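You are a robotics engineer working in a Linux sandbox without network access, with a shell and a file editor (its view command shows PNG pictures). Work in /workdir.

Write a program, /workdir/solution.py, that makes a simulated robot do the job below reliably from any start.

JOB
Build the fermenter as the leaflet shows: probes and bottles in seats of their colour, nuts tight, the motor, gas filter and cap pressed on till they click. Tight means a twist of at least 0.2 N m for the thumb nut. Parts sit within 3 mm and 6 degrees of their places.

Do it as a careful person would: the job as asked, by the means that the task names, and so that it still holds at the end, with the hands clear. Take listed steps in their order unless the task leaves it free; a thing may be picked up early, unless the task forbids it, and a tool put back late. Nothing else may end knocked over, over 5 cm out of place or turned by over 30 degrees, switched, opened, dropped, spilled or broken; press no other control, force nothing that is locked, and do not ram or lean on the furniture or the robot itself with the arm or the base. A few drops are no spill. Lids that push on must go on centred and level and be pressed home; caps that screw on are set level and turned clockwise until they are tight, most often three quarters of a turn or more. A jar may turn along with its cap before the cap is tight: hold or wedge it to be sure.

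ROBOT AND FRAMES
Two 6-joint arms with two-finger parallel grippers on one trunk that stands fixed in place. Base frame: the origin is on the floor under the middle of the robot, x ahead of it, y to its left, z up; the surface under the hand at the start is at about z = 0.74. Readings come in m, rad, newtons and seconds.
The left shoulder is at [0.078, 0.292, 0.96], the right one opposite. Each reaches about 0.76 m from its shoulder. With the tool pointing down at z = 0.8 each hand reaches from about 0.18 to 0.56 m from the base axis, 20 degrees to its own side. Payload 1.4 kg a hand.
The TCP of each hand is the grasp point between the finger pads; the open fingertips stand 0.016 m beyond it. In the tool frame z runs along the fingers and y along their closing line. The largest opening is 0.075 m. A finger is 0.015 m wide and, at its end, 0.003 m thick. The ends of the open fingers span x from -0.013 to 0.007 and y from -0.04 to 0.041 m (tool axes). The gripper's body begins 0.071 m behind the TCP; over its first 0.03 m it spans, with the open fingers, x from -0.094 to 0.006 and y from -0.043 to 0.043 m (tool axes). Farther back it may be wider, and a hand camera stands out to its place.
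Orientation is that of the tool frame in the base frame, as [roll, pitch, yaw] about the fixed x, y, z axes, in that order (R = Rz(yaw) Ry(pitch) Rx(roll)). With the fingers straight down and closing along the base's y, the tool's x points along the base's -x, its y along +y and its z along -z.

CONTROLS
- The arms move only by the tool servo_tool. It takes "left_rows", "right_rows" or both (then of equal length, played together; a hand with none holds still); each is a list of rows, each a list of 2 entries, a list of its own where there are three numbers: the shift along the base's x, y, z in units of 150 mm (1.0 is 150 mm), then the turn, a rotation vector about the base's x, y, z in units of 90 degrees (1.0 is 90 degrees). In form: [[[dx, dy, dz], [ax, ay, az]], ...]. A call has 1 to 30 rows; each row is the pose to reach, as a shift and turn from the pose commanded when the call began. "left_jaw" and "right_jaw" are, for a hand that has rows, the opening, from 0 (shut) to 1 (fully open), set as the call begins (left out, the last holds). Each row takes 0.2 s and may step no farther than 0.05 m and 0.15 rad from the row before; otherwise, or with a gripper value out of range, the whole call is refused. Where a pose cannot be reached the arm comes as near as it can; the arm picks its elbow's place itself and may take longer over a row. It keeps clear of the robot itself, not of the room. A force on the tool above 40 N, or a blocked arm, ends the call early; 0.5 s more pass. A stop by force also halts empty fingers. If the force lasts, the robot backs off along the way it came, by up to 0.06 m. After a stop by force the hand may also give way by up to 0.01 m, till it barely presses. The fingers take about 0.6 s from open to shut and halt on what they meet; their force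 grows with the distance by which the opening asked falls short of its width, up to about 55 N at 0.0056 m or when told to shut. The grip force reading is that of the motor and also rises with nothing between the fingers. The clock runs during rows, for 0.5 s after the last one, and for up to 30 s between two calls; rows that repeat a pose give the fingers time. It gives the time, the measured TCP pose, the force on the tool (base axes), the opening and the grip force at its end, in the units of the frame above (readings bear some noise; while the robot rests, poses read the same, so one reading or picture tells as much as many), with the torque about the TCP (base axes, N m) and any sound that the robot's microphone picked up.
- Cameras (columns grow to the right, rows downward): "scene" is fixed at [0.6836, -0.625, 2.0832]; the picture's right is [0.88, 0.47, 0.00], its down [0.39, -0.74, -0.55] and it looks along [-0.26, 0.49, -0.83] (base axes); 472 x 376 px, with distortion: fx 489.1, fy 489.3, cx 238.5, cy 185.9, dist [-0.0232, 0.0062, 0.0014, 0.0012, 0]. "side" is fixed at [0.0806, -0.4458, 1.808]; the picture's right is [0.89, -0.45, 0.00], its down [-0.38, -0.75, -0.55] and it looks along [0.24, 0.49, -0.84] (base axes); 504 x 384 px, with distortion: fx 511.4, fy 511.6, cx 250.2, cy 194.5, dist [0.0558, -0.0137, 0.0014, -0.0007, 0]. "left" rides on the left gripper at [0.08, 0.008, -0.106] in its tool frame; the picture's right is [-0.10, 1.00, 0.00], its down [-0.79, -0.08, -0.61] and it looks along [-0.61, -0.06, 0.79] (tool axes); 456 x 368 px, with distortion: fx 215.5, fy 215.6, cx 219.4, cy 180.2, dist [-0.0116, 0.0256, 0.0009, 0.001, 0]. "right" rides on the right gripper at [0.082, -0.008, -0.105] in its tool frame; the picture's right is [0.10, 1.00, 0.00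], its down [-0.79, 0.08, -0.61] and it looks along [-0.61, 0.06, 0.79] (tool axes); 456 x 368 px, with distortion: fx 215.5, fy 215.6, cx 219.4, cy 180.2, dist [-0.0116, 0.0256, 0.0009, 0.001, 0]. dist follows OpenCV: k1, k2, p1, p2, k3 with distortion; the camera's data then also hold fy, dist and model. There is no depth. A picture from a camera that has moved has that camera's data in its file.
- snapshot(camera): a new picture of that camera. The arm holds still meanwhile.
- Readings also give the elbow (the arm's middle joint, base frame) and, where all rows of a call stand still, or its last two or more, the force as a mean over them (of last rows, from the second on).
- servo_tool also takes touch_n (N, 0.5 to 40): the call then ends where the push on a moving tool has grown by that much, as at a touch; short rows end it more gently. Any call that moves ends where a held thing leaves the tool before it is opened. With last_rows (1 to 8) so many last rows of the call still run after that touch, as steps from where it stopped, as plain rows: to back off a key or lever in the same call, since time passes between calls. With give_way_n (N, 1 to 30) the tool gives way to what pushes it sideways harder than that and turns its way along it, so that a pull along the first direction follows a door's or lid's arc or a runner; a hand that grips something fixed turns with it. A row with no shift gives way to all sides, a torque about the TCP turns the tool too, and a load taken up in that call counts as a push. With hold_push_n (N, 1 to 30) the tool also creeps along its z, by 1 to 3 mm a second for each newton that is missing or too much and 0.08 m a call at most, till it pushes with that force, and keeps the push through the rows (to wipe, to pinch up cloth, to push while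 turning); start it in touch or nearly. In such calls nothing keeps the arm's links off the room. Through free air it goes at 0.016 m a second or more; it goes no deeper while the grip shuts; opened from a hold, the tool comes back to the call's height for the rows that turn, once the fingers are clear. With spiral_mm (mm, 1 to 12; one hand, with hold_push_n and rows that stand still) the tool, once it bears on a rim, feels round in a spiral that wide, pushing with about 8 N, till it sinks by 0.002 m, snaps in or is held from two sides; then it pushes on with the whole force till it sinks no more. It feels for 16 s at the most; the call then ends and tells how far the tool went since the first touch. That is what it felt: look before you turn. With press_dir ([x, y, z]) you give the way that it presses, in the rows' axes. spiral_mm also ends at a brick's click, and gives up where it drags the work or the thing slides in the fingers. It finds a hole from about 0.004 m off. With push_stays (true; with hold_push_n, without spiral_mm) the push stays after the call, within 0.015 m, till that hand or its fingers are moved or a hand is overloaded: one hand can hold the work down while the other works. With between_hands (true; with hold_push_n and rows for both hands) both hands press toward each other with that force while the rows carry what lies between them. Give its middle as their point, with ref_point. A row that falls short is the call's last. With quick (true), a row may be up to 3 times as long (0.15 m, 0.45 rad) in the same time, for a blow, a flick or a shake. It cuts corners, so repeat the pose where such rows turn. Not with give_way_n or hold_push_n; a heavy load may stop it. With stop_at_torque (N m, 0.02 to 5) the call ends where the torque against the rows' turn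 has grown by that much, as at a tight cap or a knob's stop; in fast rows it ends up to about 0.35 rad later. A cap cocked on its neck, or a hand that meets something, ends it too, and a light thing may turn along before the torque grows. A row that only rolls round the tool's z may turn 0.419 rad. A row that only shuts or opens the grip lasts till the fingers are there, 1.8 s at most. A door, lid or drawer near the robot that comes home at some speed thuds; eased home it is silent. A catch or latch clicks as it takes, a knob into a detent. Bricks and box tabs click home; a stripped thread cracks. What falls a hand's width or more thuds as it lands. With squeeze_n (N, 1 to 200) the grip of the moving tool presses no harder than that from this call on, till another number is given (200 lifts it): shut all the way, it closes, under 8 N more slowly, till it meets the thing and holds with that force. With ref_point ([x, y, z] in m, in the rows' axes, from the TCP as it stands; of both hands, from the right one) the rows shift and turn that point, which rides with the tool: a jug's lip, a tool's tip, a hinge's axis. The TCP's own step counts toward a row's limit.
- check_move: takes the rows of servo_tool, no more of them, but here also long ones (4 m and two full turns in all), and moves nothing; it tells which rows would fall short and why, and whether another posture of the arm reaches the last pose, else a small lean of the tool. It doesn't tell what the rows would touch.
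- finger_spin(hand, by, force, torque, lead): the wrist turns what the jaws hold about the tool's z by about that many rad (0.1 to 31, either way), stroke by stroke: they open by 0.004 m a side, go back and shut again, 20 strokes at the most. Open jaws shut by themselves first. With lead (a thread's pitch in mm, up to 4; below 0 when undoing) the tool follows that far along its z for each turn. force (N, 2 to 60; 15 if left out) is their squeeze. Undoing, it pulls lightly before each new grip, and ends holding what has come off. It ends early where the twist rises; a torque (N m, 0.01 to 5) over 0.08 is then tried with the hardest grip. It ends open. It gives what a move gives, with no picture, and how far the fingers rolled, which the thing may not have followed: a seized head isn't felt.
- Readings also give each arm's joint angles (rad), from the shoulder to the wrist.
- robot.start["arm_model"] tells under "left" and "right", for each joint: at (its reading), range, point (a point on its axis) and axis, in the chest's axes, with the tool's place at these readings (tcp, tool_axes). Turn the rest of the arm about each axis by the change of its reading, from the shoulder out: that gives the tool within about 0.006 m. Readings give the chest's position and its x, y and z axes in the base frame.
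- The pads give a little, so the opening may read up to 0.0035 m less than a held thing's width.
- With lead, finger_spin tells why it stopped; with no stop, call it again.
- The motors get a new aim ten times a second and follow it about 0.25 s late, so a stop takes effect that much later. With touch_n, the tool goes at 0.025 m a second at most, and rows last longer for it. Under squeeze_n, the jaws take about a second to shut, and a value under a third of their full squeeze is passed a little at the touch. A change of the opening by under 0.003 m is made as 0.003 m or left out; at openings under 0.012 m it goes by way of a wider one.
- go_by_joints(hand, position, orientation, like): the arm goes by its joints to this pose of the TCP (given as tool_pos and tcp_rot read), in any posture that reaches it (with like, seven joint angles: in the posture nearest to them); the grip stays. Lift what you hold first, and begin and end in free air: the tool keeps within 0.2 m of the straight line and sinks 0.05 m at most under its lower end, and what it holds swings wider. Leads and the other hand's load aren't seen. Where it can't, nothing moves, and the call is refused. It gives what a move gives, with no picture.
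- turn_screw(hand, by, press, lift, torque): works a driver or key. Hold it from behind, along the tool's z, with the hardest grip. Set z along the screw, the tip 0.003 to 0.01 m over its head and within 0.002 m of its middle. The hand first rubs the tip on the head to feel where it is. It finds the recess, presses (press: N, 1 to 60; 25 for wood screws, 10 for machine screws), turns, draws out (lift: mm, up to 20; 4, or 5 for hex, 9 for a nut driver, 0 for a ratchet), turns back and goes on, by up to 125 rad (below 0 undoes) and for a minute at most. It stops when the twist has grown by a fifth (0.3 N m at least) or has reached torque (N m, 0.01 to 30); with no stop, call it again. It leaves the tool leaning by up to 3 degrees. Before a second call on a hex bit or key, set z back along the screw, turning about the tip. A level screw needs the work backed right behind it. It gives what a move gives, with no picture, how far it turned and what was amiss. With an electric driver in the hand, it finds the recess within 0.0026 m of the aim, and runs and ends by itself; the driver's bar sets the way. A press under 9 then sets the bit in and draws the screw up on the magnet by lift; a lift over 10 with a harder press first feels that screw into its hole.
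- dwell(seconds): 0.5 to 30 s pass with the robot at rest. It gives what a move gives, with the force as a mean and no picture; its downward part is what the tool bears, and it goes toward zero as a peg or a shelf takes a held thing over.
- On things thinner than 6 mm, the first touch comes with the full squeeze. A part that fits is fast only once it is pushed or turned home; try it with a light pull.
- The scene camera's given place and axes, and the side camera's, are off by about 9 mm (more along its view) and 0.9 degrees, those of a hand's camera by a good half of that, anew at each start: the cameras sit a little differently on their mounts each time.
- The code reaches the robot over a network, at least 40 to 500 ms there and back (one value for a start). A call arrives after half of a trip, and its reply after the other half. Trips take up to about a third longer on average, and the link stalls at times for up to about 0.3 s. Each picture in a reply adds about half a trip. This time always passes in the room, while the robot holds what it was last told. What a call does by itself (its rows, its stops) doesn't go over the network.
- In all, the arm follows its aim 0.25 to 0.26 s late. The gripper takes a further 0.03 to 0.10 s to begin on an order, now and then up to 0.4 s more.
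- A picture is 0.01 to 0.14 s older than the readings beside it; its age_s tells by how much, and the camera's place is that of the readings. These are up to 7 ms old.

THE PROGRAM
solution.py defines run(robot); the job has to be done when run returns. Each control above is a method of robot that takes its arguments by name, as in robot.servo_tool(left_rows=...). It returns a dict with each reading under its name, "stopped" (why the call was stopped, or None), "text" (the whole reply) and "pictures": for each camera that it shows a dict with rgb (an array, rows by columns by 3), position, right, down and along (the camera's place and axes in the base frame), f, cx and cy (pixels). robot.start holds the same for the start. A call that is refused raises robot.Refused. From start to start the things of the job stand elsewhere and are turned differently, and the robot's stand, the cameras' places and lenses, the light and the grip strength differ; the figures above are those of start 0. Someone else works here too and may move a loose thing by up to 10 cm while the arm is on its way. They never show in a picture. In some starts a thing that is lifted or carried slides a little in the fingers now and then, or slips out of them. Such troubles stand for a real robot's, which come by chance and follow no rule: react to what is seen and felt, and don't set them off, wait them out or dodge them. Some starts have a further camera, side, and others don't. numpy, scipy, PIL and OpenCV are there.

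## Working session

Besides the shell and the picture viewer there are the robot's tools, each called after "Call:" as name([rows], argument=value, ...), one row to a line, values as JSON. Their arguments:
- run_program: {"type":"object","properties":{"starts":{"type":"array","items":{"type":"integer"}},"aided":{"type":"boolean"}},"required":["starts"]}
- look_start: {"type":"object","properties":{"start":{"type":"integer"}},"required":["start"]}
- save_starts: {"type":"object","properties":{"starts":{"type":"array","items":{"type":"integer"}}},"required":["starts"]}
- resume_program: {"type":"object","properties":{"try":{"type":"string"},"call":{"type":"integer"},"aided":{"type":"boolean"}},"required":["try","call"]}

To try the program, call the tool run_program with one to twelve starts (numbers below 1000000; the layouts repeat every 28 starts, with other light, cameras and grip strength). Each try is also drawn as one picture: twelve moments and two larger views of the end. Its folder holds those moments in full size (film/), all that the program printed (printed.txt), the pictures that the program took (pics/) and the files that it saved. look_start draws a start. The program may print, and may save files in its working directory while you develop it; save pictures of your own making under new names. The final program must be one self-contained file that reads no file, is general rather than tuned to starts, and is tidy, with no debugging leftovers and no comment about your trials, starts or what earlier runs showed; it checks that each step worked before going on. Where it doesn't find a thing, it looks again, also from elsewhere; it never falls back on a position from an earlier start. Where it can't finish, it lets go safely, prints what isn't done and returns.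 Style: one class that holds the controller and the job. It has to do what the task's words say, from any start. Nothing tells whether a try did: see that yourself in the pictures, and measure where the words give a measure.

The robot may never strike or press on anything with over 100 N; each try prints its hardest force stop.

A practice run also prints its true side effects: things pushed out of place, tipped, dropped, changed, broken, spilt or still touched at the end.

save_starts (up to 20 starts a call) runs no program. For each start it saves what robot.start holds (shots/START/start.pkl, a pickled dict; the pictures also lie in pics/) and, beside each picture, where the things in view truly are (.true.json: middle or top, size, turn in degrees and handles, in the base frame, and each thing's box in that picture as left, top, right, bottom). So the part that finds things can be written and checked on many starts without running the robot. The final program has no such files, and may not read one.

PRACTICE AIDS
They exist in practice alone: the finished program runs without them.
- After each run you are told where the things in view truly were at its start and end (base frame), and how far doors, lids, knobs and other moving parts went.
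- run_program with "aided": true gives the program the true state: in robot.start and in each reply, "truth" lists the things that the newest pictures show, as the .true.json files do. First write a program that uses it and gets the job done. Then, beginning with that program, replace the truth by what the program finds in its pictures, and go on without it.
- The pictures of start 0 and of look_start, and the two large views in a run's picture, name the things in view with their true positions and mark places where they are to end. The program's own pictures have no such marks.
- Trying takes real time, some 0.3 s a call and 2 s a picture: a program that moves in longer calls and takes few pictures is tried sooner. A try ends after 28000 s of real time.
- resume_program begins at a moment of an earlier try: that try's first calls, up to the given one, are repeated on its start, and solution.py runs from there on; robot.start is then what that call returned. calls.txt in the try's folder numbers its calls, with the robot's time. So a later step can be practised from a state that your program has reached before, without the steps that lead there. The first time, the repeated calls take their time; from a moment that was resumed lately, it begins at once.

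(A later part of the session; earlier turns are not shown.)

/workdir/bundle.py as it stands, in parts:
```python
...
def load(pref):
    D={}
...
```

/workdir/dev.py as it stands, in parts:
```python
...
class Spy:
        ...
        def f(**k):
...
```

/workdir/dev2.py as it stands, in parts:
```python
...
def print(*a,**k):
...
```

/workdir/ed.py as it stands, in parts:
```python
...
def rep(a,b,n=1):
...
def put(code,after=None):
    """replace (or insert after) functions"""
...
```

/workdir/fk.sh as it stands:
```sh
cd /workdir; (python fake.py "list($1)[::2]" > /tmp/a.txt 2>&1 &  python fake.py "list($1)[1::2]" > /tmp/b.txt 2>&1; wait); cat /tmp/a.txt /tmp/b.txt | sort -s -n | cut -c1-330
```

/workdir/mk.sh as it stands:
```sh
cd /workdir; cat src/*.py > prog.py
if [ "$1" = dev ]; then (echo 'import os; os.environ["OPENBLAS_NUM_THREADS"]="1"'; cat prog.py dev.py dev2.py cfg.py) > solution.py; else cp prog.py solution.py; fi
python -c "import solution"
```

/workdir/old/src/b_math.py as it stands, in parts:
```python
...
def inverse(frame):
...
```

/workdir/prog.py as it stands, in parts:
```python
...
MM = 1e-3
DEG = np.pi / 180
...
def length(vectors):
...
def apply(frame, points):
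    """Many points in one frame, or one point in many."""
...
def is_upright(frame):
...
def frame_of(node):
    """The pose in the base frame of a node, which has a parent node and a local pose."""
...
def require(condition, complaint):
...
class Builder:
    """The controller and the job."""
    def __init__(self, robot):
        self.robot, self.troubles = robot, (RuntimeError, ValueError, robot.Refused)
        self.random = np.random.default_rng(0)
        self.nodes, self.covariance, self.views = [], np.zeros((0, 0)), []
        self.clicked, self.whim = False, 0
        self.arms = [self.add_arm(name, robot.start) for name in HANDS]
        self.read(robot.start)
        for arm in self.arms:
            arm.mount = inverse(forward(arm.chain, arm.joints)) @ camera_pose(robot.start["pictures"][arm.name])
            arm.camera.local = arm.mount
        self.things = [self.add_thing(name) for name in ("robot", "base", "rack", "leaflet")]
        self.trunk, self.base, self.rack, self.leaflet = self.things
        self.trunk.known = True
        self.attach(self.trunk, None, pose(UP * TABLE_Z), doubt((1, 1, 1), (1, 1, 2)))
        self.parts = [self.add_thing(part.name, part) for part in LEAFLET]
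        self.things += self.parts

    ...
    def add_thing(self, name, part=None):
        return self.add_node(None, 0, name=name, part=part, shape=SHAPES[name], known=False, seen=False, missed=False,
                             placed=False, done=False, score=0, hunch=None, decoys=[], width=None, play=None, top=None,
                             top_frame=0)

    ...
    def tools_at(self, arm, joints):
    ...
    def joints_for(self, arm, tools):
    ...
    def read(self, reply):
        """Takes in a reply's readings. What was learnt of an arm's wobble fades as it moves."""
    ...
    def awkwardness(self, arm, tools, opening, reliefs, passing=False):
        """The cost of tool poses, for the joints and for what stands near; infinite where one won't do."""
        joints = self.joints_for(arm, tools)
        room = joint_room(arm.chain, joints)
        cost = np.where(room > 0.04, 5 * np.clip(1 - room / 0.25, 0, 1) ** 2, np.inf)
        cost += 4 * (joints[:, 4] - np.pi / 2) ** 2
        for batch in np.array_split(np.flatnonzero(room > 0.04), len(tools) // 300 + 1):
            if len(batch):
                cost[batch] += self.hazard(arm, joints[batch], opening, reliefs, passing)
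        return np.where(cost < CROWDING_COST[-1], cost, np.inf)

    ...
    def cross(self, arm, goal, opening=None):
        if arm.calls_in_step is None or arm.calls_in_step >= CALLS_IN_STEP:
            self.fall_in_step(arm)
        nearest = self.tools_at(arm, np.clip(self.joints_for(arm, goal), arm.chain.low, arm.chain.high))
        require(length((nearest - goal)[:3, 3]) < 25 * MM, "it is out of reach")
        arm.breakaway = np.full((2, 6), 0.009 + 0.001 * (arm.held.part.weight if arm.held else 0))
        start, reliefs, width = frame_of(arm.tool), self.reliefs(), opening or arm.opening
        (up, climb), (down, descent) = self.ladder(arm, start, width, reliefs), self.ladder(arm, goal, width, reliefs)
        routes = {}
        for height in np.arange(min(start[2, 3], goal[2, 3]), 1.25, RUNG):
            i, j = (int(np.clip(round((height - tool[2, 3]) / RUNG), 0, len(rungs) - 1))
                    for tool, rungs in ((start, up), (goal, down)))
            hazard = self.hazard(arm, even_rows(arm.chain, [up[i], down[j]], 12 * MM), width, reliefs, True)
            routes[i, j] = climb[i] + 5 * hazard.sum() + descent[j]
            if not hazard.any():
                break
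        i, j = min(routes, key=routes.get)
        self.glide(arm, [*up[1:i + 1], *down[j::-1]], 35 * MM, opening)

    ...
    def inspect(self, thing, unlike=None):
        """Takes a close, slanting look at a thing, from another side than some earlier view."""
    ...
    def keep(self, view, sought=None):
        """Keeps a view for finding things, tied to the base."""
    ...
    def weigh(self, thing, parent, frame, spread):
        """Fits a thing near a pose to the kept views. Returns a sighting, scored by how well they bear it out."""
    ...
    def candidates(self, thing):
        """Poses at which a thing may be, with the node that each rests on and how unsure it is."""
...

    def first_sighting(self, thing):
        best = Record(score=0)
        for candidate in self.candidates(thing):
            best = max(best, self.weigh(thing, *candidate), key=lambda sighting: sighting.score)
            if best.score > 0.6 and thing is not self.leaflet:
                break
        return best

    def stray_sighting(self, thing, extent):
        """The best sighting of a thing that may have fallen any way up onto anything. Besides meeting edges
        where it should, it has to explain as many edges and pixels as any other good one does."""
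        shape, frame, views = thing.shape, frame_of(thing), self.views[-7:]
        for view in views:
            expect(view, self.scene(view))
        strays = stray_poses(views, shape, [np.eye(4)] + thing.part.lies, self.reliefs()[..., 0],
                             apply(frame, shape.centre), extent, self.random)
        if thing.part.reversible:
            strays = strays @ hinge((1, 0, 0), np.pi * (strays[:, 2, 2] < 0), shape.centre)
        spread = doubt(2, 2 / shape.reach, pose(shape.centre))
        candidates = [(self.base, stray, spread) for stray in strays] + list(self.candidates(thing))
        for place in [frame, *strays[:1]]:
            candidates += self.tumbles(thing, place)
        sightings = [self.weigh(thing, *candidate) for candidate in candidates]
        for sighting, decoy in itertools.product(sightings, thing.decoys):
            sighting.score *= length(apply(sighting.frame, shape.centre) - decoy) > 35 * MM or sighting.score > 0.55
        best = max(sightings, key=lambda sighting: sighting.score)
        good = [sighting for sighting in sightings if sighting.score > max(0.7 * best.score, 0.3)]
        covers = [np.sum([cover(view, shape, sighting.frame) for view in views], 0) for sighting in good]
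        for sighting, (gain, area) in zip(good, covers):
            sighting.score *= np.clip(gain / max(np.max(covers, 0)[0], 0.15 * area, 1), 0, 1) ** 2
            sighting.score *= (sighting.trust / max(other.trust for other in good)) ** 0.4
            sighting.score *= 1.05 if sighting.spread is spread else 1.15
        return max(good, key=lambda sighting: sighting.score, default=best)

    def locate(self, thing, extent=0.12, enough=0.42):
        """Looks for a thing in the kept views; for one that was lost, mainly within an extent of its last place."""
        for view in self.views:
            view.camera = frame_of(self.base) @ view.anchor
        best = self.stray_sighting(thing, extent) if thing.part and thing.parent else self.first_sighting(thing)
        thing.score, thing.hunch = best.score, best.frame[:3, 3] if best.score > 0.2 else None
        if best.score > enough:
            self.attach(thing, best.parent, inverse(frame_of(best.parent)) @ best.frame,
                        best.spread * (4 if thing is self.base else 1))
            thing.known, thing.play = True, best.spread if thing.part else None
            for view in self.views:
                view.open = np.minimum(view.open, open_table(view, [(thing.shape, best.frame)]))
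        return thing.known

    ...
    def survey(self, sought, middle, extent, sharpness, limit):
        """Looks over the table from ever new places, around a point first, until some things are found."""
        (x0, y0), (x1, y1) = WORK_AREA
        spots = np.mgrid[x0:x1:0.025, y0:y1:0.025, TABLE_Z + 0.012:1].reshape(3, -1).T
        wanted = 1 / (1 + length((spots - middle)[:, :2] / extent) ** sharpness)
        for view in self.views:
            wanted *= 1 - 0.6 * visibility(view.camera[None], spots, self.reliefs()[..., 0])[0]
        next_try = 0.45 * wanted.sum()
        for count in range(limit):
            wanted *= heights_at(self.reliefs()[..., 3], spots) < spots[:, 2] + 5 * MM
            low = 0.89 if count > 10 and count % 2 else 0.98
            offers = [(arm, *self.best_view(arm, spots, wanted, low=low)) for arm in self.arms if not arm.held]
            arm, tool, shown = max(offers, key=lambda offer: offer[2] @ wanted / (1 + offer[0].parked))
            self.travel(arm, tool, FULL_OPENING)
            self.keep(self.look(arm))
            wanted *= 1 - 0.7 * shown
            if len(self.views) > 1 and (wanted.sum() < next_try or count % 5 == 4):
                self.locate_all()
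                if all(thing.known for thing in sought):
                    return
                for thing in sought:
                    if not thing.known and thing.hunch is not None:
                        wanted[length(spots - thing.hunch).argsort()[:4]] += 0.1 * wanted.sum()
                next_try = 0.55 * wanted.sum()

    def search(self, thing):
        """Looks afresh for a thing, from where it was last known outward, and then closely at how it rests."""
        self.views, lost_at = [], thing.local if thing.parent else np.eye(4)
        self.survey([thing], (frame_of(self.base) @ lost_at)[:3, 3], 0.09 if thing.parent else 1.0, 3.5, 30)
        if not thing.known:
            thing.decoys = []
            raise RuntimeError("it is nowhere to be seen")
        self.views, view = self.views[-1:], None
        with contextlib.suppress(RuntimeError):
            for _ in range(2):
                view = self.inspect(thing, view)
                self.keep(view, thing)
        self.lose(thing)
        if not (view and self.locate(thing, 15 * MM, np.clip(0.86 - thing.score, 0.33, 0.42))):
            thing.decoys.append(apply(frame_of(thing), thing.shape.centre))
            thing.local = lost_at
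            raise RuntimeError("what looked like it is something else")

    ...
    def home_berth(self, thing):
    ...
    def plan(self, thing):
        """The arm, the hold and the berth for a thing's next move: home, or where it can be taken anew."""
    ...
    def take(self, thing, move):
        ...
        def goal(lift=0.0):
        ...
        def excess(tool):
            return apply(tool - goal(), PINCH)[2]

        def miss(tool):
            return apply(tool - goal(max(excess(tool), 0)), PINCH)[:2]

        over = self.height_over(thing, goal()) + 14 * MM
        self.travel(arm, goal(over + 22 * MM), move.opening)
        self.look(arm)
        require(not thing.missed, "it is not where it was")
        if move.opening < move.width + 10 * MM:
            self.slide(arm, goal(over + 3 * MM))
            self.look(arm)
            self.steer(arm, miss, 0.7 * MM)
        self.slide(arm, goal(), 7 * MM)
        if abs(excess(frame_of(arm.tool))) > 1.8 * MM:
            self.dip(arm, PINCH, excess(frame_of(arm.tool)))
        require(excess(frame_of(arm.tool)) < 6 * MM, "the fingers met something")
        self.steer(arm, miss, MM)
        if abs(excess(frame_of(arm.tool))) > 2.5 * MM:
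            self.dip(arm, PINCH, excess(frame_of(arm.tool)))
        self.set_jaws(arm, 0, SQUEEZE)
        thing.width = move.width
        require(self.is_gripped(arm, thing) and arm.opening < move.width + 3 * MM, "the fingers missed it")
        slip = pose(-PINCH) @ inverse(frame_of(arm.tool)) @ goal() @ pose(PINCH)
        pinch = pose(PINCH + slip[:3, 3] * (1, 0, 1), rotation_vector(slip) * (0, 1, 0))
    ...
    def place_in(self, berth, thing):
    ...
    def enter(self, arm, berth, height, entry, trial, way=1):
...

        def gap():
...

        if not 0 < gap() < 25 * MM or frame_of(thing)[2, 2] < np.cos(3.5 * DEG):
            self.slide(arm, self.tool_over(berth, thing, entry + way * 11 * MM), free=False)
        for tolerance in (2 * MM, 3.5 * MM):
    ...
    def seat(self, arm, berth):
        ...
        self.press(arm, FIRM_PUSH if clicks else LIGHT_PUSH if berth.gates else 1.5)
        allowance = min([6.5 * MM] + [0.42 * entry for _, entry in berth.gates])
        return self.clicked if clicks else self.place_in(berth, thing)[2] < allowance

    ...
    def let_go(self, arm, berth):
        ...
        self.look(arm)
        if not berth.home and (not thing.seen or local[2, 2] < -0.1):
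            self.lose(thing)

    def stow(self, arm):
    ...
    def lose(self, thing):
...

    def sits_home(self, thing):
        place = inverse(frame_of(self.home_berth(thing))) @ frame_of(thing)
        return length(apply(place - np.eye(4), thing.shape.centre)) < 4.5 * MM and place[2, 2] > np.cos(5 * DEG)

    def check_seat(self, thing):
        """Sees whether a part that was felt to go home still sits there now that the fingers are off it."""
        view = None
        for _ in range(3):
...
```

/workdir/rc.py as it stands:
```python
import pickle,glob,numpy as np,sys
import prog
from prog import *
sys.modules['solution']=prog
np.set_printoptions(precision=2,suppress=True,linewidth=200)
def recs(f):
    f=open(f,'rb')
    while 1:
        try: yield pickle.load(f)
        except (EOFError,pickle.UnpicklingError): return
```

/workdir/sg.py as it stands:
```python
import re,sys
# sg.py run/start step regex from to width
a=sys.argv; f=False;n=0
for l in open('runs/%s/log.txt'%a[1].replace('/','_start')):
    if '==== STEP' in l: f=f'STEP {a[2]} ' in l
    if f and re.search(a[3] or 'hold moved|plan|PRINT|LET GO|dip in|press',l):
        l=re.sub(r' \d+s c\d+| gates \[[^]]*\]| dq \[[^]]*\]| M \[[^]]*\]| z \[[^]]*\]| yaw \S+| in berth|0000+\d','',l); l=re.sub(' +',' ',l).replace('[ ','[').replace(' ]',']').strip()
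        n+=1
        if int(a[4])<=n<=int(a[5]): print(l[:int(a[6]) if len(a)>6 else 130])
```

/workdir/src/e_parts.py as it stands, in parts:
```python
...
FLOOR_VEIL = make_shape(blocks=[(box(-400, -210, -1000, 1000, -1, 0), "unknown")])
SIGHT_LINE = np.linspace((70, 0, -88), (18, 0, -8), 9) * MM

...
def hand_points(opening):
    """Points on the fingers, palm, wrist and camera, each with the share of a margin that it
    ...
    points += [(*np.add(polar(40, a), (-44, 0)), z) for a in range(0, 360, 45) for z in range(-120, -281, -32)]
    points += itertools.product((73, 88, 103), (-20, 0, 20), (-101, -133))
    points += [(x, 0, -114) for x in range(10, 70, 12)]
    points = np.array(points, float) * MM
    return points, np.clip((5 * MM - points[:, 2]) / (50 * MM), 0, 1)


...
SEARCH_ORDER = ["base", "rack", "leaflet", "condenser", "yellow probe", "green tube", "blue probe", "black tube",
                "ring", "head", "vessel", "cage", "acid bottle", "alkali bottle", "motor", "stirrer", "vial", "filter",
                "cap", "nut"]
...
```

```bash
cd /workdir && python sg.py 026/101 13 "" 0 12 150;  python sg.py 026/101 14 "" 0 8 150; python sg.py 026/101 16 "plan|PRINT|INJECT|LET GO|FOUND" 0 12 150; python sg.py 026/84 3 "slide|dip|plan|PRINT|steer" 0 8 150
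```

```text
[742 p140] plan condenser right cost 4.2 [530.1 -282.4 939.7] tilt 45 hd 0 0.0183 home
[752 p143] hold moved [4.8 0. -4.9][0.6 -84.6 -0.6] TRUE [99.2 -383.3 185.] tilt 3 est [100. -383.6 184.]
[752 p143] PRINT condenser: it can't be put there as it is held
[753 p144] plan condenser right cost 11.2 held None [534.8 -192.6 836.]
[755 p145] hold moved [0. -0. 0.][0.3 -0.3 -0.2] TRUE [98.2 -294.4 188.] tilt 2 est [98.6 -294.1 187.9]
[756 p145] dip [-4.5 -0.6 28.8] axis [23.3 4.6] want 12.6 op 10.2 F [-2. -0.3 -0.6]
[760 p146] hold moved [-0. -0. 0.1][0.8 0.4 -0.6] TRUE [101.2 -294.4 178.] tilt 3 est [102. -293.7 176.8]
[762 p146] dip [0.1 0. 16.5] axis [30.6 10.1] want 13.9 op 10.2 F [-2.9 -0.3 0.5]
[765 p146] press (3.5,) False [0.6 1.1 -0.7] axis [-1.4 3.4] op 10.2 F [-0.2 -0.2 1.6]
[768 p147] LET GO condenser True [1.1 1.5 -0.8] axis [-4. -1.6] TRUE [100.2 -292.4 146.] tilt 0 est [101.7 -292.3 145.2]
[768 p147] plan condenser right cost 4.2 [531. -192.5 939.2] tilt 45 hd 16 0.0183 home
[777 p150] hold moved [4. -0.1 -4.3][-0.8 -69.6 0.9] TRUE [99.2 -293.4 184.] tilt 3 est [99.5 -293.2 183.8]
[860 p162] plan cap right cost 5.4 [493. -405.2 758.1] tilt 40 hd -15 0.0417 home
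[869 p164] hold moved [-0.1 -0.1 -0.][3.3 -28.2 -2.8]
[869 p164] PRINT cap: it can't be put there as it is held
[870 p165] plan cap right cost 9.5 held None [274.9 -22.5 740.]
[876 p166] press (1.5,) False [0.7 -2.7 2.1] axis [-7.4 9.5] op 22.7 F [-0.1 -0.5 -0.2]
[879 p167] LET GO cap True [0.5 -4.1 0.2] axis [-17. 16.]
[879 p167] plan cap left cost 2.2 [276.9 -17.7 759.5] tilt 14 hd -66 0.0417 home
[890 p169] hold moved [-1.1 -0.2 -0.4][4.8 -10. -1.3]
[992 p192] plan acid bottle left cost 0.4 [287.6 42.2 818.2] tilt 5 hd -60 0.045 home
[1000 p193] PRINT acid bottle: stopped in row 6 (left hand): the held thing left the tool; the commanded pose is now the measured one
[1013 p198] FOUND acid bottle axis [0. 0. 100.] TRUE [-136.8 -61.3 38.] tilt 0 est [-137. -61.3 38.]
[1013 p198] plan acid bottle left cost 0.4 [295.6 42.4 818.2] tilt 5 hd -60 0.045 home
[1020 p199] PRINT acid bottle: stopped in row 5 (left hand): the held thing left the tool; the commanded pose is now the measured one
[1034 p204] FOUND acid bottle axis [0. 0. 100.] TRUE [-133.8 -62.3 38.] tilt 0 est [-134.6 -62.3 38.]
[1034 p204] plan acid bottle left cost 0.9 [301.2 40.7 818.5] tilt 0 hd -135 0.045 home
[1045 p206] INJECT acid bottle 12 43
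[1048 p206] PRINT acid bottle: injected slip
[1121 p238] PRINT acid bottle: it is nowhere to be seen
[1124 p239] PRINT GAVE UP acid bottle
[112 p34] plan head left cost 2.0 [350.2 738.7 773.8] tilt 0 hd -57 0.0422 home
[115 p35] PRINT head: it is not where it was
[126 p40] plan head left cost 8.7 [412.6 747.7 772.2] tilt 30 hd 66 0.0422 [317.2 455.9 740.]
[129 p41] slide err [-0.2 -0. -0.3] op 42.8 F [0.4 1. 0.1]
[131 p42] steer [0.4 -0.7] -> [0.7 -0.3] 1
[132 p42] slide err [-0.6 0.5 0.9] op 42.8 F [0.8 1.9 -0.1]
[132 p42] steer [-0.6 0.5] -> [-0.6 0.5] 0
[134 p42] slide err [-1.1 -0.7 -3.5] op 36.8 F [1.3 2.1 -4.5]
```

```bash
cd /workdir && grep -n "def make_berth" -A10 src/e_parts.py; grep -n "hand_points" src/*.py *.py | grep -v "^prog\|^solution" | cut -c1-120; grep -n "patch(" dev.py dev2.py | tr '\n' ' '; grep -n "locate\|search" -A3 dev2.py | cut -c1-330 | head -40
```

```text
245:def make_berth(parent, local, gates=(), clear=0.0, home=False):
246-    """A place to put a part, with its gates as (height on the part, lift at which it is met)."""
247-    gates = [(height, level - height - local[2, 3]) for height, level in gates]
248-    rise = max(clear - local[2, 3], 10 * MM, *(entry for _, entry in gates)) + 13 * MM
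249-    return Record(parent=parent, local=local, gates=gates, rise=rise, home=home, spin=0.0, felt=0.0)
src/e_parts.py:55:def hand_points(opening):
src/g_motion.py:97:        points, shares = hand_points(opening)
t1.py:8:    P=apply(forward(ch,q),hand_points(.044)[0]); r=(abs(P-TRUNK_MIDDLE)-TRUNK_GUARD).max(1); print(r.min()*1e3,P
dev.py:28:def patch(name): dev.py:33:@patch('observe') dev.py:37:@patch('look') dev.py:45:@patch('weigh') dev.py:48:@patch('locate') dev2.py:9:@patch('prepare') dev2.py:14:@patch('assemble') dev2.py:20:@patch('persist') dev2.py:32:@patch('carry') dev2.py:35:@patch('turn') dev2.py:40:@patch('screw') dev2.py:43:@patch('recover') dev2.py:50:@patch('slide') dev2.py:53:@patch('cross') dev2.py:56:@patch('steer') dev2.py:59:@patch('set_jaws') dev2.py:62:@patch('bring') dev2.py:65:@patch('dip') dev2.py:68:@patch('press') dev2.py:71:@patch('check_hold') dev2.py:74:@patch('let_go') dev2.py:78:@patch('plan_fishing') dev2.py:81:@patch('search') dev2.py:86:@patch('inspect') 81:@patch('search')
82-def _(old,s,t):
83-    say('SEARCH',t.name)
84-    if D.t-getattr(D,'t0',1e9)>500: raise TimeoutError
```

```bash
cd /workdir && cp -r src old/src_run026 && python - <<'E'
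from ed import *
# camera body
rep('''    points += itertools.product((73, 88, 103), (-20, 0, 20), (-101, -133))
    points += [(x, 0, -114) for x in range(10, 70, 12)]
    points = np.array(points, float) * MM
''','''    points += [(x, camera[1, 3] / MM * x / 80, -114) for x in range(10, 75, 8)]
    points = np.vstack([np.array(points) * MM, apply(camera, CAMERA_BODY)])
''')
rep("def hand_points(opening):","def hand_points(opening, camera):")
rep("hand_points(opening)\n","hand_points(opening, arm.mount)\n")
rep('''SIGHT_LINE =''','''CAMERA_BODY = np.array([(x, y, z) for x, y, z in np.mgrid[-14:15:7, -14:15:7, -28:1:7].reshape(3, -1).T
                        if y == -14 or z == 0 or abs(x) == y == 14]) * MM
SIGHT_LINE =''')
# berth allowance
rep('''    return Record(parent=parent, local=local, gates=gates, rise=rise, home=home, spin=0.0, felt=0.0)''',
'''    allowance = min([7 * MM] + [0.42 * entry for _, entry in gates])
    return Record(parent=parent, local=local, gates=gates, rise=rise, allowance=allowance, home=home, spin=0, felt=0)''')
rep('''        allowance = min([6.5 * MM] + [0.42 * entry for _, entry in berth.gates])
        return self.clicked if clicks else self.place_in(berth, thing)[2] < allowance''','''        return self.clicked if clicks else self.place_in(berth, thing)[2] < berth.allowance''')
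put('''
    def sits_home(self, thing):
        home = self.home_berth(thing)
        place = inverse(frame_of(home)) @ frame_of(thing)
        miss = apply(place - np.eye(4), thing.shape.centre) / (4.5 * MM, 4.5 * MM, max(home.allowance, 4.5 * MM))
        return length(miss) < 1 and place[2, 2] > np.cos(5 * DEG)
''')
# snags
rep("self.clicked, self.whim = False, 0","self.clicked, self.whim, self.snags = False, 0, []")
rep('''        cost += 4 * (joints[:, 4] - np.pi / 2) ** 2
''','''        cost += 4 * (joints[:, 4] - np.pi / 2) ** 2
        for snag in self.snags:
            cost += 20 * (abs((tools - snag) * (1, 1, 1, 10)).max((1, 2)) < 0.15)
''')
rep('''        require(excess(frame_of(arm.tool)) < 6 * MM, "the fingers met something")
''','''        if excess(frame_of(arm.tool)) > 6 * MM:
            self.snags.append(goal())
            raise RuntimeError("the hand met something")
''')
rep('''        require(not thing.missed, "it is not where it was")
''','''        thing.doubted = thing.missed
        require(not thing.missed, "it is not where it was")
        self.check_reach(arm, goal(), 3 * MM)
''')
rep('''        nearest = self.tools_at(arm, np.clip(self.joints_for(arm, goal), arm.chain.low, arm.chain.high))
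        require(length((nearest - goal)[:3, 3]) < 25 * MM, "it is out of reach")
''','''        self.check_reach(arm, goal, 25 * MM)
''')
put('''
    def check_reach(self, arm, goal, tolerance):
        nearest = self.tools_at(arm, np.clip(self.joints_for(arm, goal), arm.chain.low, arm.chain.high))
        require(length((nearest - goal)[:3, 3]) < tolerance, "it is out of reach")
''','ladder')
rep('''        if not 0 < gap() < 25 * MM or frame_of(thing)[2, 2] < np.cos(3.5 * DEG):
''','''        require(frame_of(thing)[2, 2] > np.cos(20 * DEG), "it has turned in the fingers")
        if not 0 < gap() < 25 * MM or frame_of(thing)[2, 2] < np.cos(3.5 * DEG):
''')
# doubts
rep('''placed=False, done=False, score=0, hunch=None, decoys=[], width=None, play=None, top=None,
                             top_frame=0)''','''doubted=False, placed=False, done=False, score=0, hunch=None, decoys=[], width=None,
                             play=None, top=None, top_frame=0)''')
put('''
    def first_sighting(self, thing):
        """The best sighting of a thing in the rack or on the table, where it stands more likely than it lies."""
        best = Record(score=0, frame=np.eye(4))
        for candidate in self.candidates(thing):
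            best = max(best, self.weigh(thing, *candidate), key=lambda seen: seen.score * (4 + is_upright(seen.frame)))
            if best.score > 0.6 and thing is not self.leaflet:
                break
        return best

    def locate_all(self, enough):
        for name in SEARCH_ORDER:
            for thing in self.things:
                if thing.name == name and not thing.known:
                    self.locate(thing, enough)

    def search(self, thing):
        """Looks afresh for a thing, from where it was last known outward, and then closely at how it rests."""
        self.views, view, lost_at = [], None, frame_of(thing if thing.parent else self.base)
        if not thing.known:
            self.survey([thing], lost_at[:3, 3], 0.09 if thing.parent else 1.0, 3.5, 30)
        if not thing.known:
            thing.decoys = []
            raise RuntimeError("it is nowhere to be seen")
        self.views = self.views[-1:]
        with contextlib.suppress(RuntimeError):
            for _ in range(2):
                view = self.inspect(thing, view)
                self.keep(view, thing)
        self.lose(thing)
        if not (view and self.locate(thing, np.clip(0.86 - thing.score - 0.05 * self.whim, 0.33, 0.42), 15 * MM)):
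            thing.decoys.append(apply(frame_of(thing), thing.shape.centre))
            thing.local = inverse(frame_of(self.base)) @ lost_at
            raise RuntimeError("what looked like it is something else")
        thing.doubted = False
''')
rep("def locate(self, thing, extent=0.12, enough=0.42):","def locate(self, thing, enough=0.42, extent=0.12):")
rep('''        best = self.stray_sighting(thing, extent) if thing.part and thing.parent else self.first_sighting(thing)
''','''        lost = thing.part and thing.parent
        best = self.stray_sighting(thing, extent) if lost else self.first_sighting(thing)
''')
rep('''            thing.known, thing.play = True, best.spread if thing.part else None
''','''            thing.known, thing.doubted = True, bool(lost) or not is_upright(best.frame)
            thing.play = best.spread if thing.part else None
''')
rep("self.locate_all()\n","self.locate_all(max(0.45 - 0.008 * count, 0.36))\n")
rep('''        if not thing.known:
            self.search(thing)
        move = self.plan_ahead''','''        if thing.doubted or not thing.known:
            self.search(thing)
        move = self.plan_ahead''')
rep('''            if not thing.known:
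                self.search(thing)
''','''            if thing.doubted or not thing.known:
                self.search(thing)
''')
rep('''        if not berth.home and (not thing.seen or local[2, 2] < -0.1):
            self.lose(thing)
''','''        thing.doubted = not berth.home and not (thing.seen and is_upright(local))
        if thing.missed and not berth.home:
            self.lose(thing)
''')
E
grep -n "def is_upright" -A3 src/*.py; sed -n 48,52p dev.py | cut -c1-200; ./mk.sh; time ./fk.sh "range(28)"
```

```text
src/b_math.py:51:def is_upright(frame):
src/b_math.py-52-    return frame[2, 2] > 0.9
src/b_math.py-53-
src/b_math.py-54-
@patch('locate')
def _(old,s,thing,*a,**k):
    D.w=[]; r=old(s,thing,*a,**k); c=apply(frame_of(thing),(0,0,thing.shape.height/2))
    e=[c-np.array(t['centre']) for t in D.truth if t['name']==TRUE.get(thing.name)]
    say('locate',thing.name,r,*[f'{x.score:.2f}({x.w:.2f})@{x.frame[0,3]*1e3:.0f},{x.frame[1,3]*1e3:.0f},t{np.arccos(x.frame[2,2].clip(-1,1))/DEG:.0f}' for x in sorted(D.w,key=lambda x:-x.score)[:3]],
0 [380.8 200.3] 714s 305c 100p cpu17 Tl180Tl180Tl180 conR55:14
1 [380.8 150.3] 771s 324c 104p cpu17 Tl180Tl180Tl180 conR50:14 capR20:11>
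2 [430.8  50.3] 740s 322c 112p cpu18 Tl120 FISH ('yellow probe', 'right', 4, 9, array([ 13.9, -78.8]))Tl180Tr180 bluR55:13 filR5:13>
3 [380.8  50.3] 729s 315c 104p cpu15 Tl150Tl180Tl180 filR15:14>
4 [380.8 100.3] 742s 315c 104p cpu16 Tl180Tl180Tl180 aciR5:8>
5 [330.8  50.3] 694s 301c 100p cpu18 Tl180Tl180Tr180
6 [330.8  50.3] 752s 319c 104p cpu16 Tl180Tl180Tr180 filR10:12>
7 [430.8 200.3] 841s 357c 118p cpu20 Tl150 FISH ('black tube', 'right', 6, 17, array([50.,  0.])) nutR45:18>Tl180Tl180 greL55:18 blaR55:15 conR30:17>
8 [330.8 100.3] 811s 335c 112p cpu23  nutL5:8>Tl180Tl180Tr180 filR5:13> aciR90:25>
9 [380.8 100.3] 772s 327c 104p cpu17 Tl180Tl180Tr180 conR35:13 filR15:14>
10 [380.8  50.3] 700s 305c 100p cpu17 Tl150Tl180Tr180
11 [430.8   0.3] 654s 296c 100p cpu16 Tl105Tl180Tr180
12 [380.8 200.3] 764s 325c 104p cpu19 Tl180Tl180Tl180 conR55:14 filR10:13>
13 [380.8 100.3] 727s 314c 104p cpu18 Tl180Tl180Tr180 aciR5:8>
14 [330.8 100.3] 701s 301c 100p cpu19 Tl180Tl180Tl180
15 [330.8   0.3] 740s 318c 105p cpu20 Tr165 nutR19:34Tr180Tr180 stiR78:15 filR10:13>
16 [430.8 150.3] 829s 351c 115p cpu24 Tl150Tl180Tl180 greR55:17 bluR45:15 conR25:24> conL45:16 capR0:11> aciR15:8>
17 [430.8 100.3] 747s 322c 104p cpu20 Tl135Tl180Tl180 greR45:16 bluR40:14 conR50:15 filR50:19>
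18 [330.8 200.3] 783s 339c 115p cpu32  nutL10:7>Tl180Tl180 nutL9:31Tl180 conR15:14> filR15:13>
19 [330.8   0.3] 753s 322c 108p cpu24  nutL5:10>Tl165Tr180Tr180 filR20:14>
20 [380.8 100.3] 754s 322c 104p cpu27 Tl180Tl180Tl180 aciR5:9>
21 [430.8  50.3] 733s 315c 104p cpu22 Tl120Tl180Tr180 bluR35:13 capR45:16 filR5:12>
22 [380.8 100.3] 673s 294c 100p cpu23 Tl180Tl180Tr180
23 [380.8  50.3] 745s 322c 104p cpu26 Tl150Tl180Tr180 aciR35:11>
24 [430.8  50.3] 692s 298c 101p cpu23 Tl120Tl180Tr180 bluR35:13
25 [380.8  50.3] 719s 311c 104p cpu24 Tl150Tl180Tr180 aciR15:8>
26 [380.8 150.3] 740s 319c 106p cpu21 Tl180Tl180Tl180 conR20:16>
27 [330.8 150.3] 727s 314c 104p cpu26  nutR10:17> !20[r None 94/97 [192.7  96.6 814.3] op45]Tl180Tl180Tl180
real	4m56.775s
user	9m25.952s
sys	0m6.835s
```

```bash
cd /workdir && cat > t8.py <<'E'
from rc import *
import __main__
class Refused(Exception): pass
__main__.Refused=Refused
d=pickle.load(open('runs/026_start101/state7.pkl','rb'))[0]
b=Builder.__new__(Builder); b.__dict__.update(d); b.snags=[]
th=b.parts[7]
for k in range(4):
  m=b.plan(th); goal=frame_of(th)@m.hold; print(m.cost,m.berth.home,np.arccos(-goal[2,2])/DEG,np.arctan2(goal[1,2],goal[0,2])/DEG,b.joints_for(m.arm,goal)); b.snags.append(goal)
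  for t in b.things[1:]:
    if t.known and t is not th:
        P=apply(inverse(goal@m.arm.mount)@frame_of(t),t.shape.points)*1e3
        dd=length(P-np.clip(P,(-14,-14,-28),(14,14,0))); i=dd.argmin()
        if dd[i]<30: print('   ',t.name,P[i],dd[i])
E
python t8.py 2>&1 | cut -c1-200 | head -30
```

```text
10.159152047269172 True 45.00000000000001 37.497773819158354 [-0.01  1.02  0.87  0.63  1.12 -0.56]
    rack [  4.24 -28.2    2.77] 14.468415178324047
    black tube [20.16 -5.17 -9.51] 6.161024524626274
27.292528808182656 True 40.000000000000014 22.49777381915835 [ 0.04  1.03  0.84  0.66  1.35 -0.33]
    rack [-17.08 -38.95  15.83] 29.708553160505172
    black tube [-10.6   -9.67 -10.86] 0.0
    condenser [19.15 22.87 -2.89] 10.255603282031368
30.158950207186265 True 45.00000000000001 37.497773819158354 [-0.01  1.02  0.87  0.63  1.12 -0.56]
    rack [  4.24 -28.2    2.77] 14.468415178324047
    black tube [20.16 -5.17 -9.51] 6.161024524626274
47.29252880818266 True 40.000000000000014 22.49777381915835 [ 0.04  1.03  0.84  0.66  1.35 -0.33]
    rack [-17.08 -38.95  15.83] 29.708553160505172
    black tube [-10.6   -9.67 -10.86] 0.0
    condenser [19.15 22.87 -2.89] 10.255603282031368
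```

```bash
cd /workdir && cat sl.py | head -40; python sl.py 2>&1 | cut -c1-200 | tail -45
```

```text
from rc import *
import re
TRUE={'vessel':'culture vessel','cage':'baffle cage','ring':'sealing ring','head':'fermenter head','nut':'thumb nut','stirrer':'stirrer','green tube':'green gas tube','black tube':'black sampling tube','blue probe':'blue acidity probe','yellow probe':'yellow temperature probe','motor':'stirrer motor','condenser':'red condenser','filter':'gas filter','acid bottle':'acid bottle','alkali bottle':'alkali bottle','vial':'inoculum vial'}
for d in sorted(sum((glob.glob(f"runs/{r}_*") for r in sys.argv[1:]),[]))*(__name__=="__main__"):
    try: C=list(recs(d+'/calls.pkl')); L=list(recs(d+'/looks.pkl'))
    except Exception: continue
    for i,(n,f,k,o) in enumerate(C):
        if 'left the tool' in str(o.get('stopped')):
            a='left' if 'left_rows' in k else 'right'; j=max(j for j in range(i+1) if C[j][2].get(a+'_jaw')==0)
            name=[l for l in open(d+'/log.txt') if (' plan ' in l or 'DROP' in l) and int(l[1:].split()[0])<n][-1]; name=next(x for x in list(TRUE)+['cap'] if x in name or x=='cap')
            P=np.array(o[a+'_tool_pos']); P0=np.array(C[j][3][a+'_tool_pos']); after=''
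            for l in L:
                T=[t for t in l['truth'] or [] if t['name']==TRUE.get(name)]
                if l['call']>n and T:
                    t=min(T,key=lambda t:length(P-t['centre'])); after=f"-> d {((t['centre']-P)[:2]*1e3).round()} z {t['centre'][2]*1e3-740:.0f} tilt {t['tilt']}"; break
            print(d[5:].replace('_start','/'),n,name,f"calls+{i-j} t+{o['time_s']-C[j][3]['time_s']:.1f} lift {(P-P0)[2]*1e3:.0f} op {C[j][3][a+'_opening']*1e3:.1f} F {C[j][3][a+'_finger_force']} tilt {np.degrees(np.arccos(-Rotation.from_euler('xyz',o[a+'_tcp_rot']).as_matrix()[2,2])):.0f}",after)
```

```bash
cd /workdir && python sl.py 018 019 020 021 022 023 024 025 026 2>&1 | cut -c1-200 | tail -45; ls -d runs/01[89]_* runs/02?_* | wc -l
```

```text
019/11 879 alkali bottle calls+2 t+8.1 lift 46 op 34.3 F 33.5 tilt 44 -> d [ 7. 47.] z 35 tilt 100
019/12 54 vessel calls+1 t+1.6 lift 53 op 5.5 F 32.4 tilt 13 -> d [ 30. -32.] z 52 tilt 0
019/16 86 cage calls+1 t+2.3 lift 35 op 4.2 F 36.1 tilt 3 -> d [43.  6.] z 44 tilt 0
019/3 780 acid bottle calls+2 t+6.9 lift 282 op 34.8 F 32.8 tilt 41 -> d [ 78. 103.] z 18 tilt 90
019/4 91 ring calls+1 t+1.7 lift 29 op 9.0 F 36.1 tilt 2 -> d [-22. -44.] z 8 tilt 0
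019/9 204 nut calls+1 t+1.8 lift 30 op 26.7 F 34.1 tilt 31 -> d [-34. -29.] z 9 tilt 180
022/17 186 nut calls+2 t+5.6 lift 203 op 27.1 F 33.5 tilt 38 -> d [ -29. -125.] z 9 tilt 180
022/18 140 head calls+1 t+1.7 lift 28 op 37.5 F 39.7 tilt 5 -> d [-10.  -5.] z 15 tilt 0
022/2 68 vessel calls+5 t+16.3 lift 48 op 5.8 F 50.8 tilt 19 -> d [39. 26.] z 67 tilt 0
022/21 84 cage calls+2 t+4.3 lift 183 op 4.5 F 52.6 tilt 30 -> d [116.  -8.] z 44 tilt 180
022/21 257 nut calls+2 t+4.1 lift 168 op 26.5 F 36.6 tilt 27 -> d [158. -25.] z 9 tilt 180
022/7 377 cage calls+278 t+383.8 lift 117 op 6.1 F 32.7 tilt 54 -> d [-71. -78.] z 53 tilt 13
022/9 50 vessel calls+1 t+2.1 lift 36 op 4.1 F 35.3 tilt 12 -> d [-2. 46.] z 52 tilt 0
024/60 128 head calls+2 t+7.6 lift 194 op 37.6 F 37.3 tilt 3 -> d [-8. 50.] z 15 tilt 0
024/60 256 nut calls+2 t+3.9 lift 152 op 26.4 F 35.7 tilt 28 -> d [ 80. -15.] z 9 tilt 180
024/62 899 alkali bottle calls+2 t+6.5 lift 179 op 26.5 F 35.3 tilt 4 -> d [ 36. -91.] z 18 tilt 90
024/62 923 alkali bottle calls+3 t+7.0 lift 140 op 26.3 F 33.8 tilt 3 -> d [33. -1.] z 38 tilt 0
024/67 90 cage calls+2 t+5.8 lift 198 op 4.5 F 33.2 tilt 23 -> d [-79. 168.] z 44 tilt 0
024/71 907 acid bottle calls+2 t+5.2 lift 271 op 26.5 F 36.1 tilt 50 -> d [26. 16.] z 18 tilt 90
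024/78 251 nut calls+2 t+5.7 lift 201 op 26.4 F 35.1 tilt 18 -> d [-31.  45.] z 9 tilt 180
026/101 283 nut calls+1 t+2.0 lift 33 op 26.6 F 36.5 tilt 7 -> d [-17. -35.] z 9 tilt 180
026/101 1000 acid bottle calls+1 t+2.1 lift 31 op 26.2 F 36.9 tilt 6 -> d [12.  2.] z 38 tilt 0
026/101 1020 acid bottle calls+1 t+2.1 lift 32 op 26.2 F 36.2 tilt 6 -> d [5. 1.] z 38 tilt 0
026/104 909 vial calls+1 t+1.7 lift 29 op 18.0 F 34.1 tilt 24 -> d [  9. -23.] z 11 tilt 90
026/109 224 nut calls+2 t+4.5 lift 164 op 26.4 F 39.7 tilt 28 -> d [ 87. 332.] z 144 tilt 0
66
```

```bash
cd /workdir && python - <<'E'
import glob,re
ok=sorted({int(f.split('start')[1].split('/')[0].split('_')[0])%28 for f in glob.glob('runs/02[2-6]_*/log.txt') if 'fermenter is built' in open(f).read()})
print(ok,[i for i in range(28) if i not in ok])
E
sed -i '1s/.*/STOP=1; TMAX=3800/;2s/.*/DROPS={}/' cfg.py; ./mk.sh dev; sed -n 20,31p dev2.py | cut -c1-250
```

```text
[2, 3, 4, 5, 7, 8, 9, 10, 14, 16, 18, 19, 20, 21, 26, 27] [0, 1, 6, 11, 12, 13, 15, 17, 22, 23, 24, 25]
@patch('persist')
def _(old,s,thing,action,*a):
    if action.__name__!='fit': return old(s,thing,action,*a)
    if thing.done: return
    i=s.parts.index(thing); dump(s,f'state{i}.pkl'); say('==== STEP',i,thing.name)
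    if i>=STOP: raise SystemExit
    D.t0=D.t
    try: return old(s,thing,action,*a)
    except (RuntimeError,TimeoutError) as e:
        say('PRINT GAVE UP',thing.name)
        if i<4: raise SystemExit
        D.t0=1e9; s.retire()
```

Call:
run_program(starts=[97], aided=true)

```text
start 97: the program ran to its end; ended at 186 s after 70 calls; force stops 0; side effects: none; picture: runs/027_start97/film.png
truly, at the start (base frame, m): culture vessel middle [0.448, 0.367, 0.792], turned -174.0 degrees; baffle cage middle [0.624, 0.523, 0.784], turned -142.0 degrees; sealing ring middle [0.274, 0.34, 0.748], turned -107.0 degrees; fermenter head middle [0.308, 0.604, 0.755], turned 2.0 degrees; stirrer middle [0.642, -0.273, 0.812], turned -129.0 degrees; blue acidity probe middle [0.481, -0.238, 0.83], turned -90.0 degrees; yellow temperature probe middle [0.481, -0.148, 0.83], turned -90.0 degrees; black sampling tube middle [0.481, -0.328, 0.823], turned -90.0 degrees; green gas tube middle [0.481, -0.193, 0.827], turned -90.0 degrees; red condenser middle [0.481, -0.283, 0.886], turned -90.0 degrees; acid bottle middle [0.33, -0.352, 0.778], turned 10.0 degrees; alkali bottle middle [0.219, 0.002, 0.778], turned 69.0 degrees; inoculum vial middle [0.622, -0.191, 0.772], turned -132.0 degrees; thumb nut middle [0.26, -0.186, 0.749], turned 120.0 degrees; thumb nut middle [0.338, -0.225, 0.749], turned -43.0 degrees; thumb nut middle [0.398, -0.233, 0.749], turned -14.0 degrees
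truly, at the end (base frame, m): culture vessel middle [0.381, 0.099, 0.807], turned 94.0 degrees; baffle cage middle [0.624, 0.523, 0.784], turned -142.0 degrees; sealing ring middle [0.274, 0.34, 0.748], turned -107.0 degrees; fermenter head middle [0.308, 0.604, 0.755], turned 2.0 degrees; stirrer middle [0.642, -0.273, 0.812], turned -129.0 degrees; blue acidity probe middle [0.481, -0.238, 0.83], turned -90.0 degrees; yellow temperature probe middle [0.481, -0.148, 0.83], turned -90.0 degrees; black sampling tube middle [0.481, -0.328, 0.823], turned -90.0 degrees; green gas tube middle [0.481, -0.193, 0.827], turned -90.0 degrees; red condenser middle [0.481, -0.283, 0.886], turned -90.0 degrees; acid bottle middle [0.33, -0.352, 0.778], turned 10.0 degrees; alkali bottle middle [0.219, 0.002, 0.778], turned 69.0 degrees; inoculum vial middle [0.622, -0.191, 0.772], turned -132.0 degrees; thumb nut middle [0.26, -0.186, 0.749], turned 120.0 degrees; thumb nut middle [0.338, -0.225, 0.749], turned -43.0 degrees; thumb nut middle [0.398, -0.233, 0.749], turned -14.0 degrees
```

```bash
cd /workdir && sed -i '1s/.*/STOP=19; TMAX=3800/' cfg.py; ./mk.sh dev
```

```text
(no output)
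```

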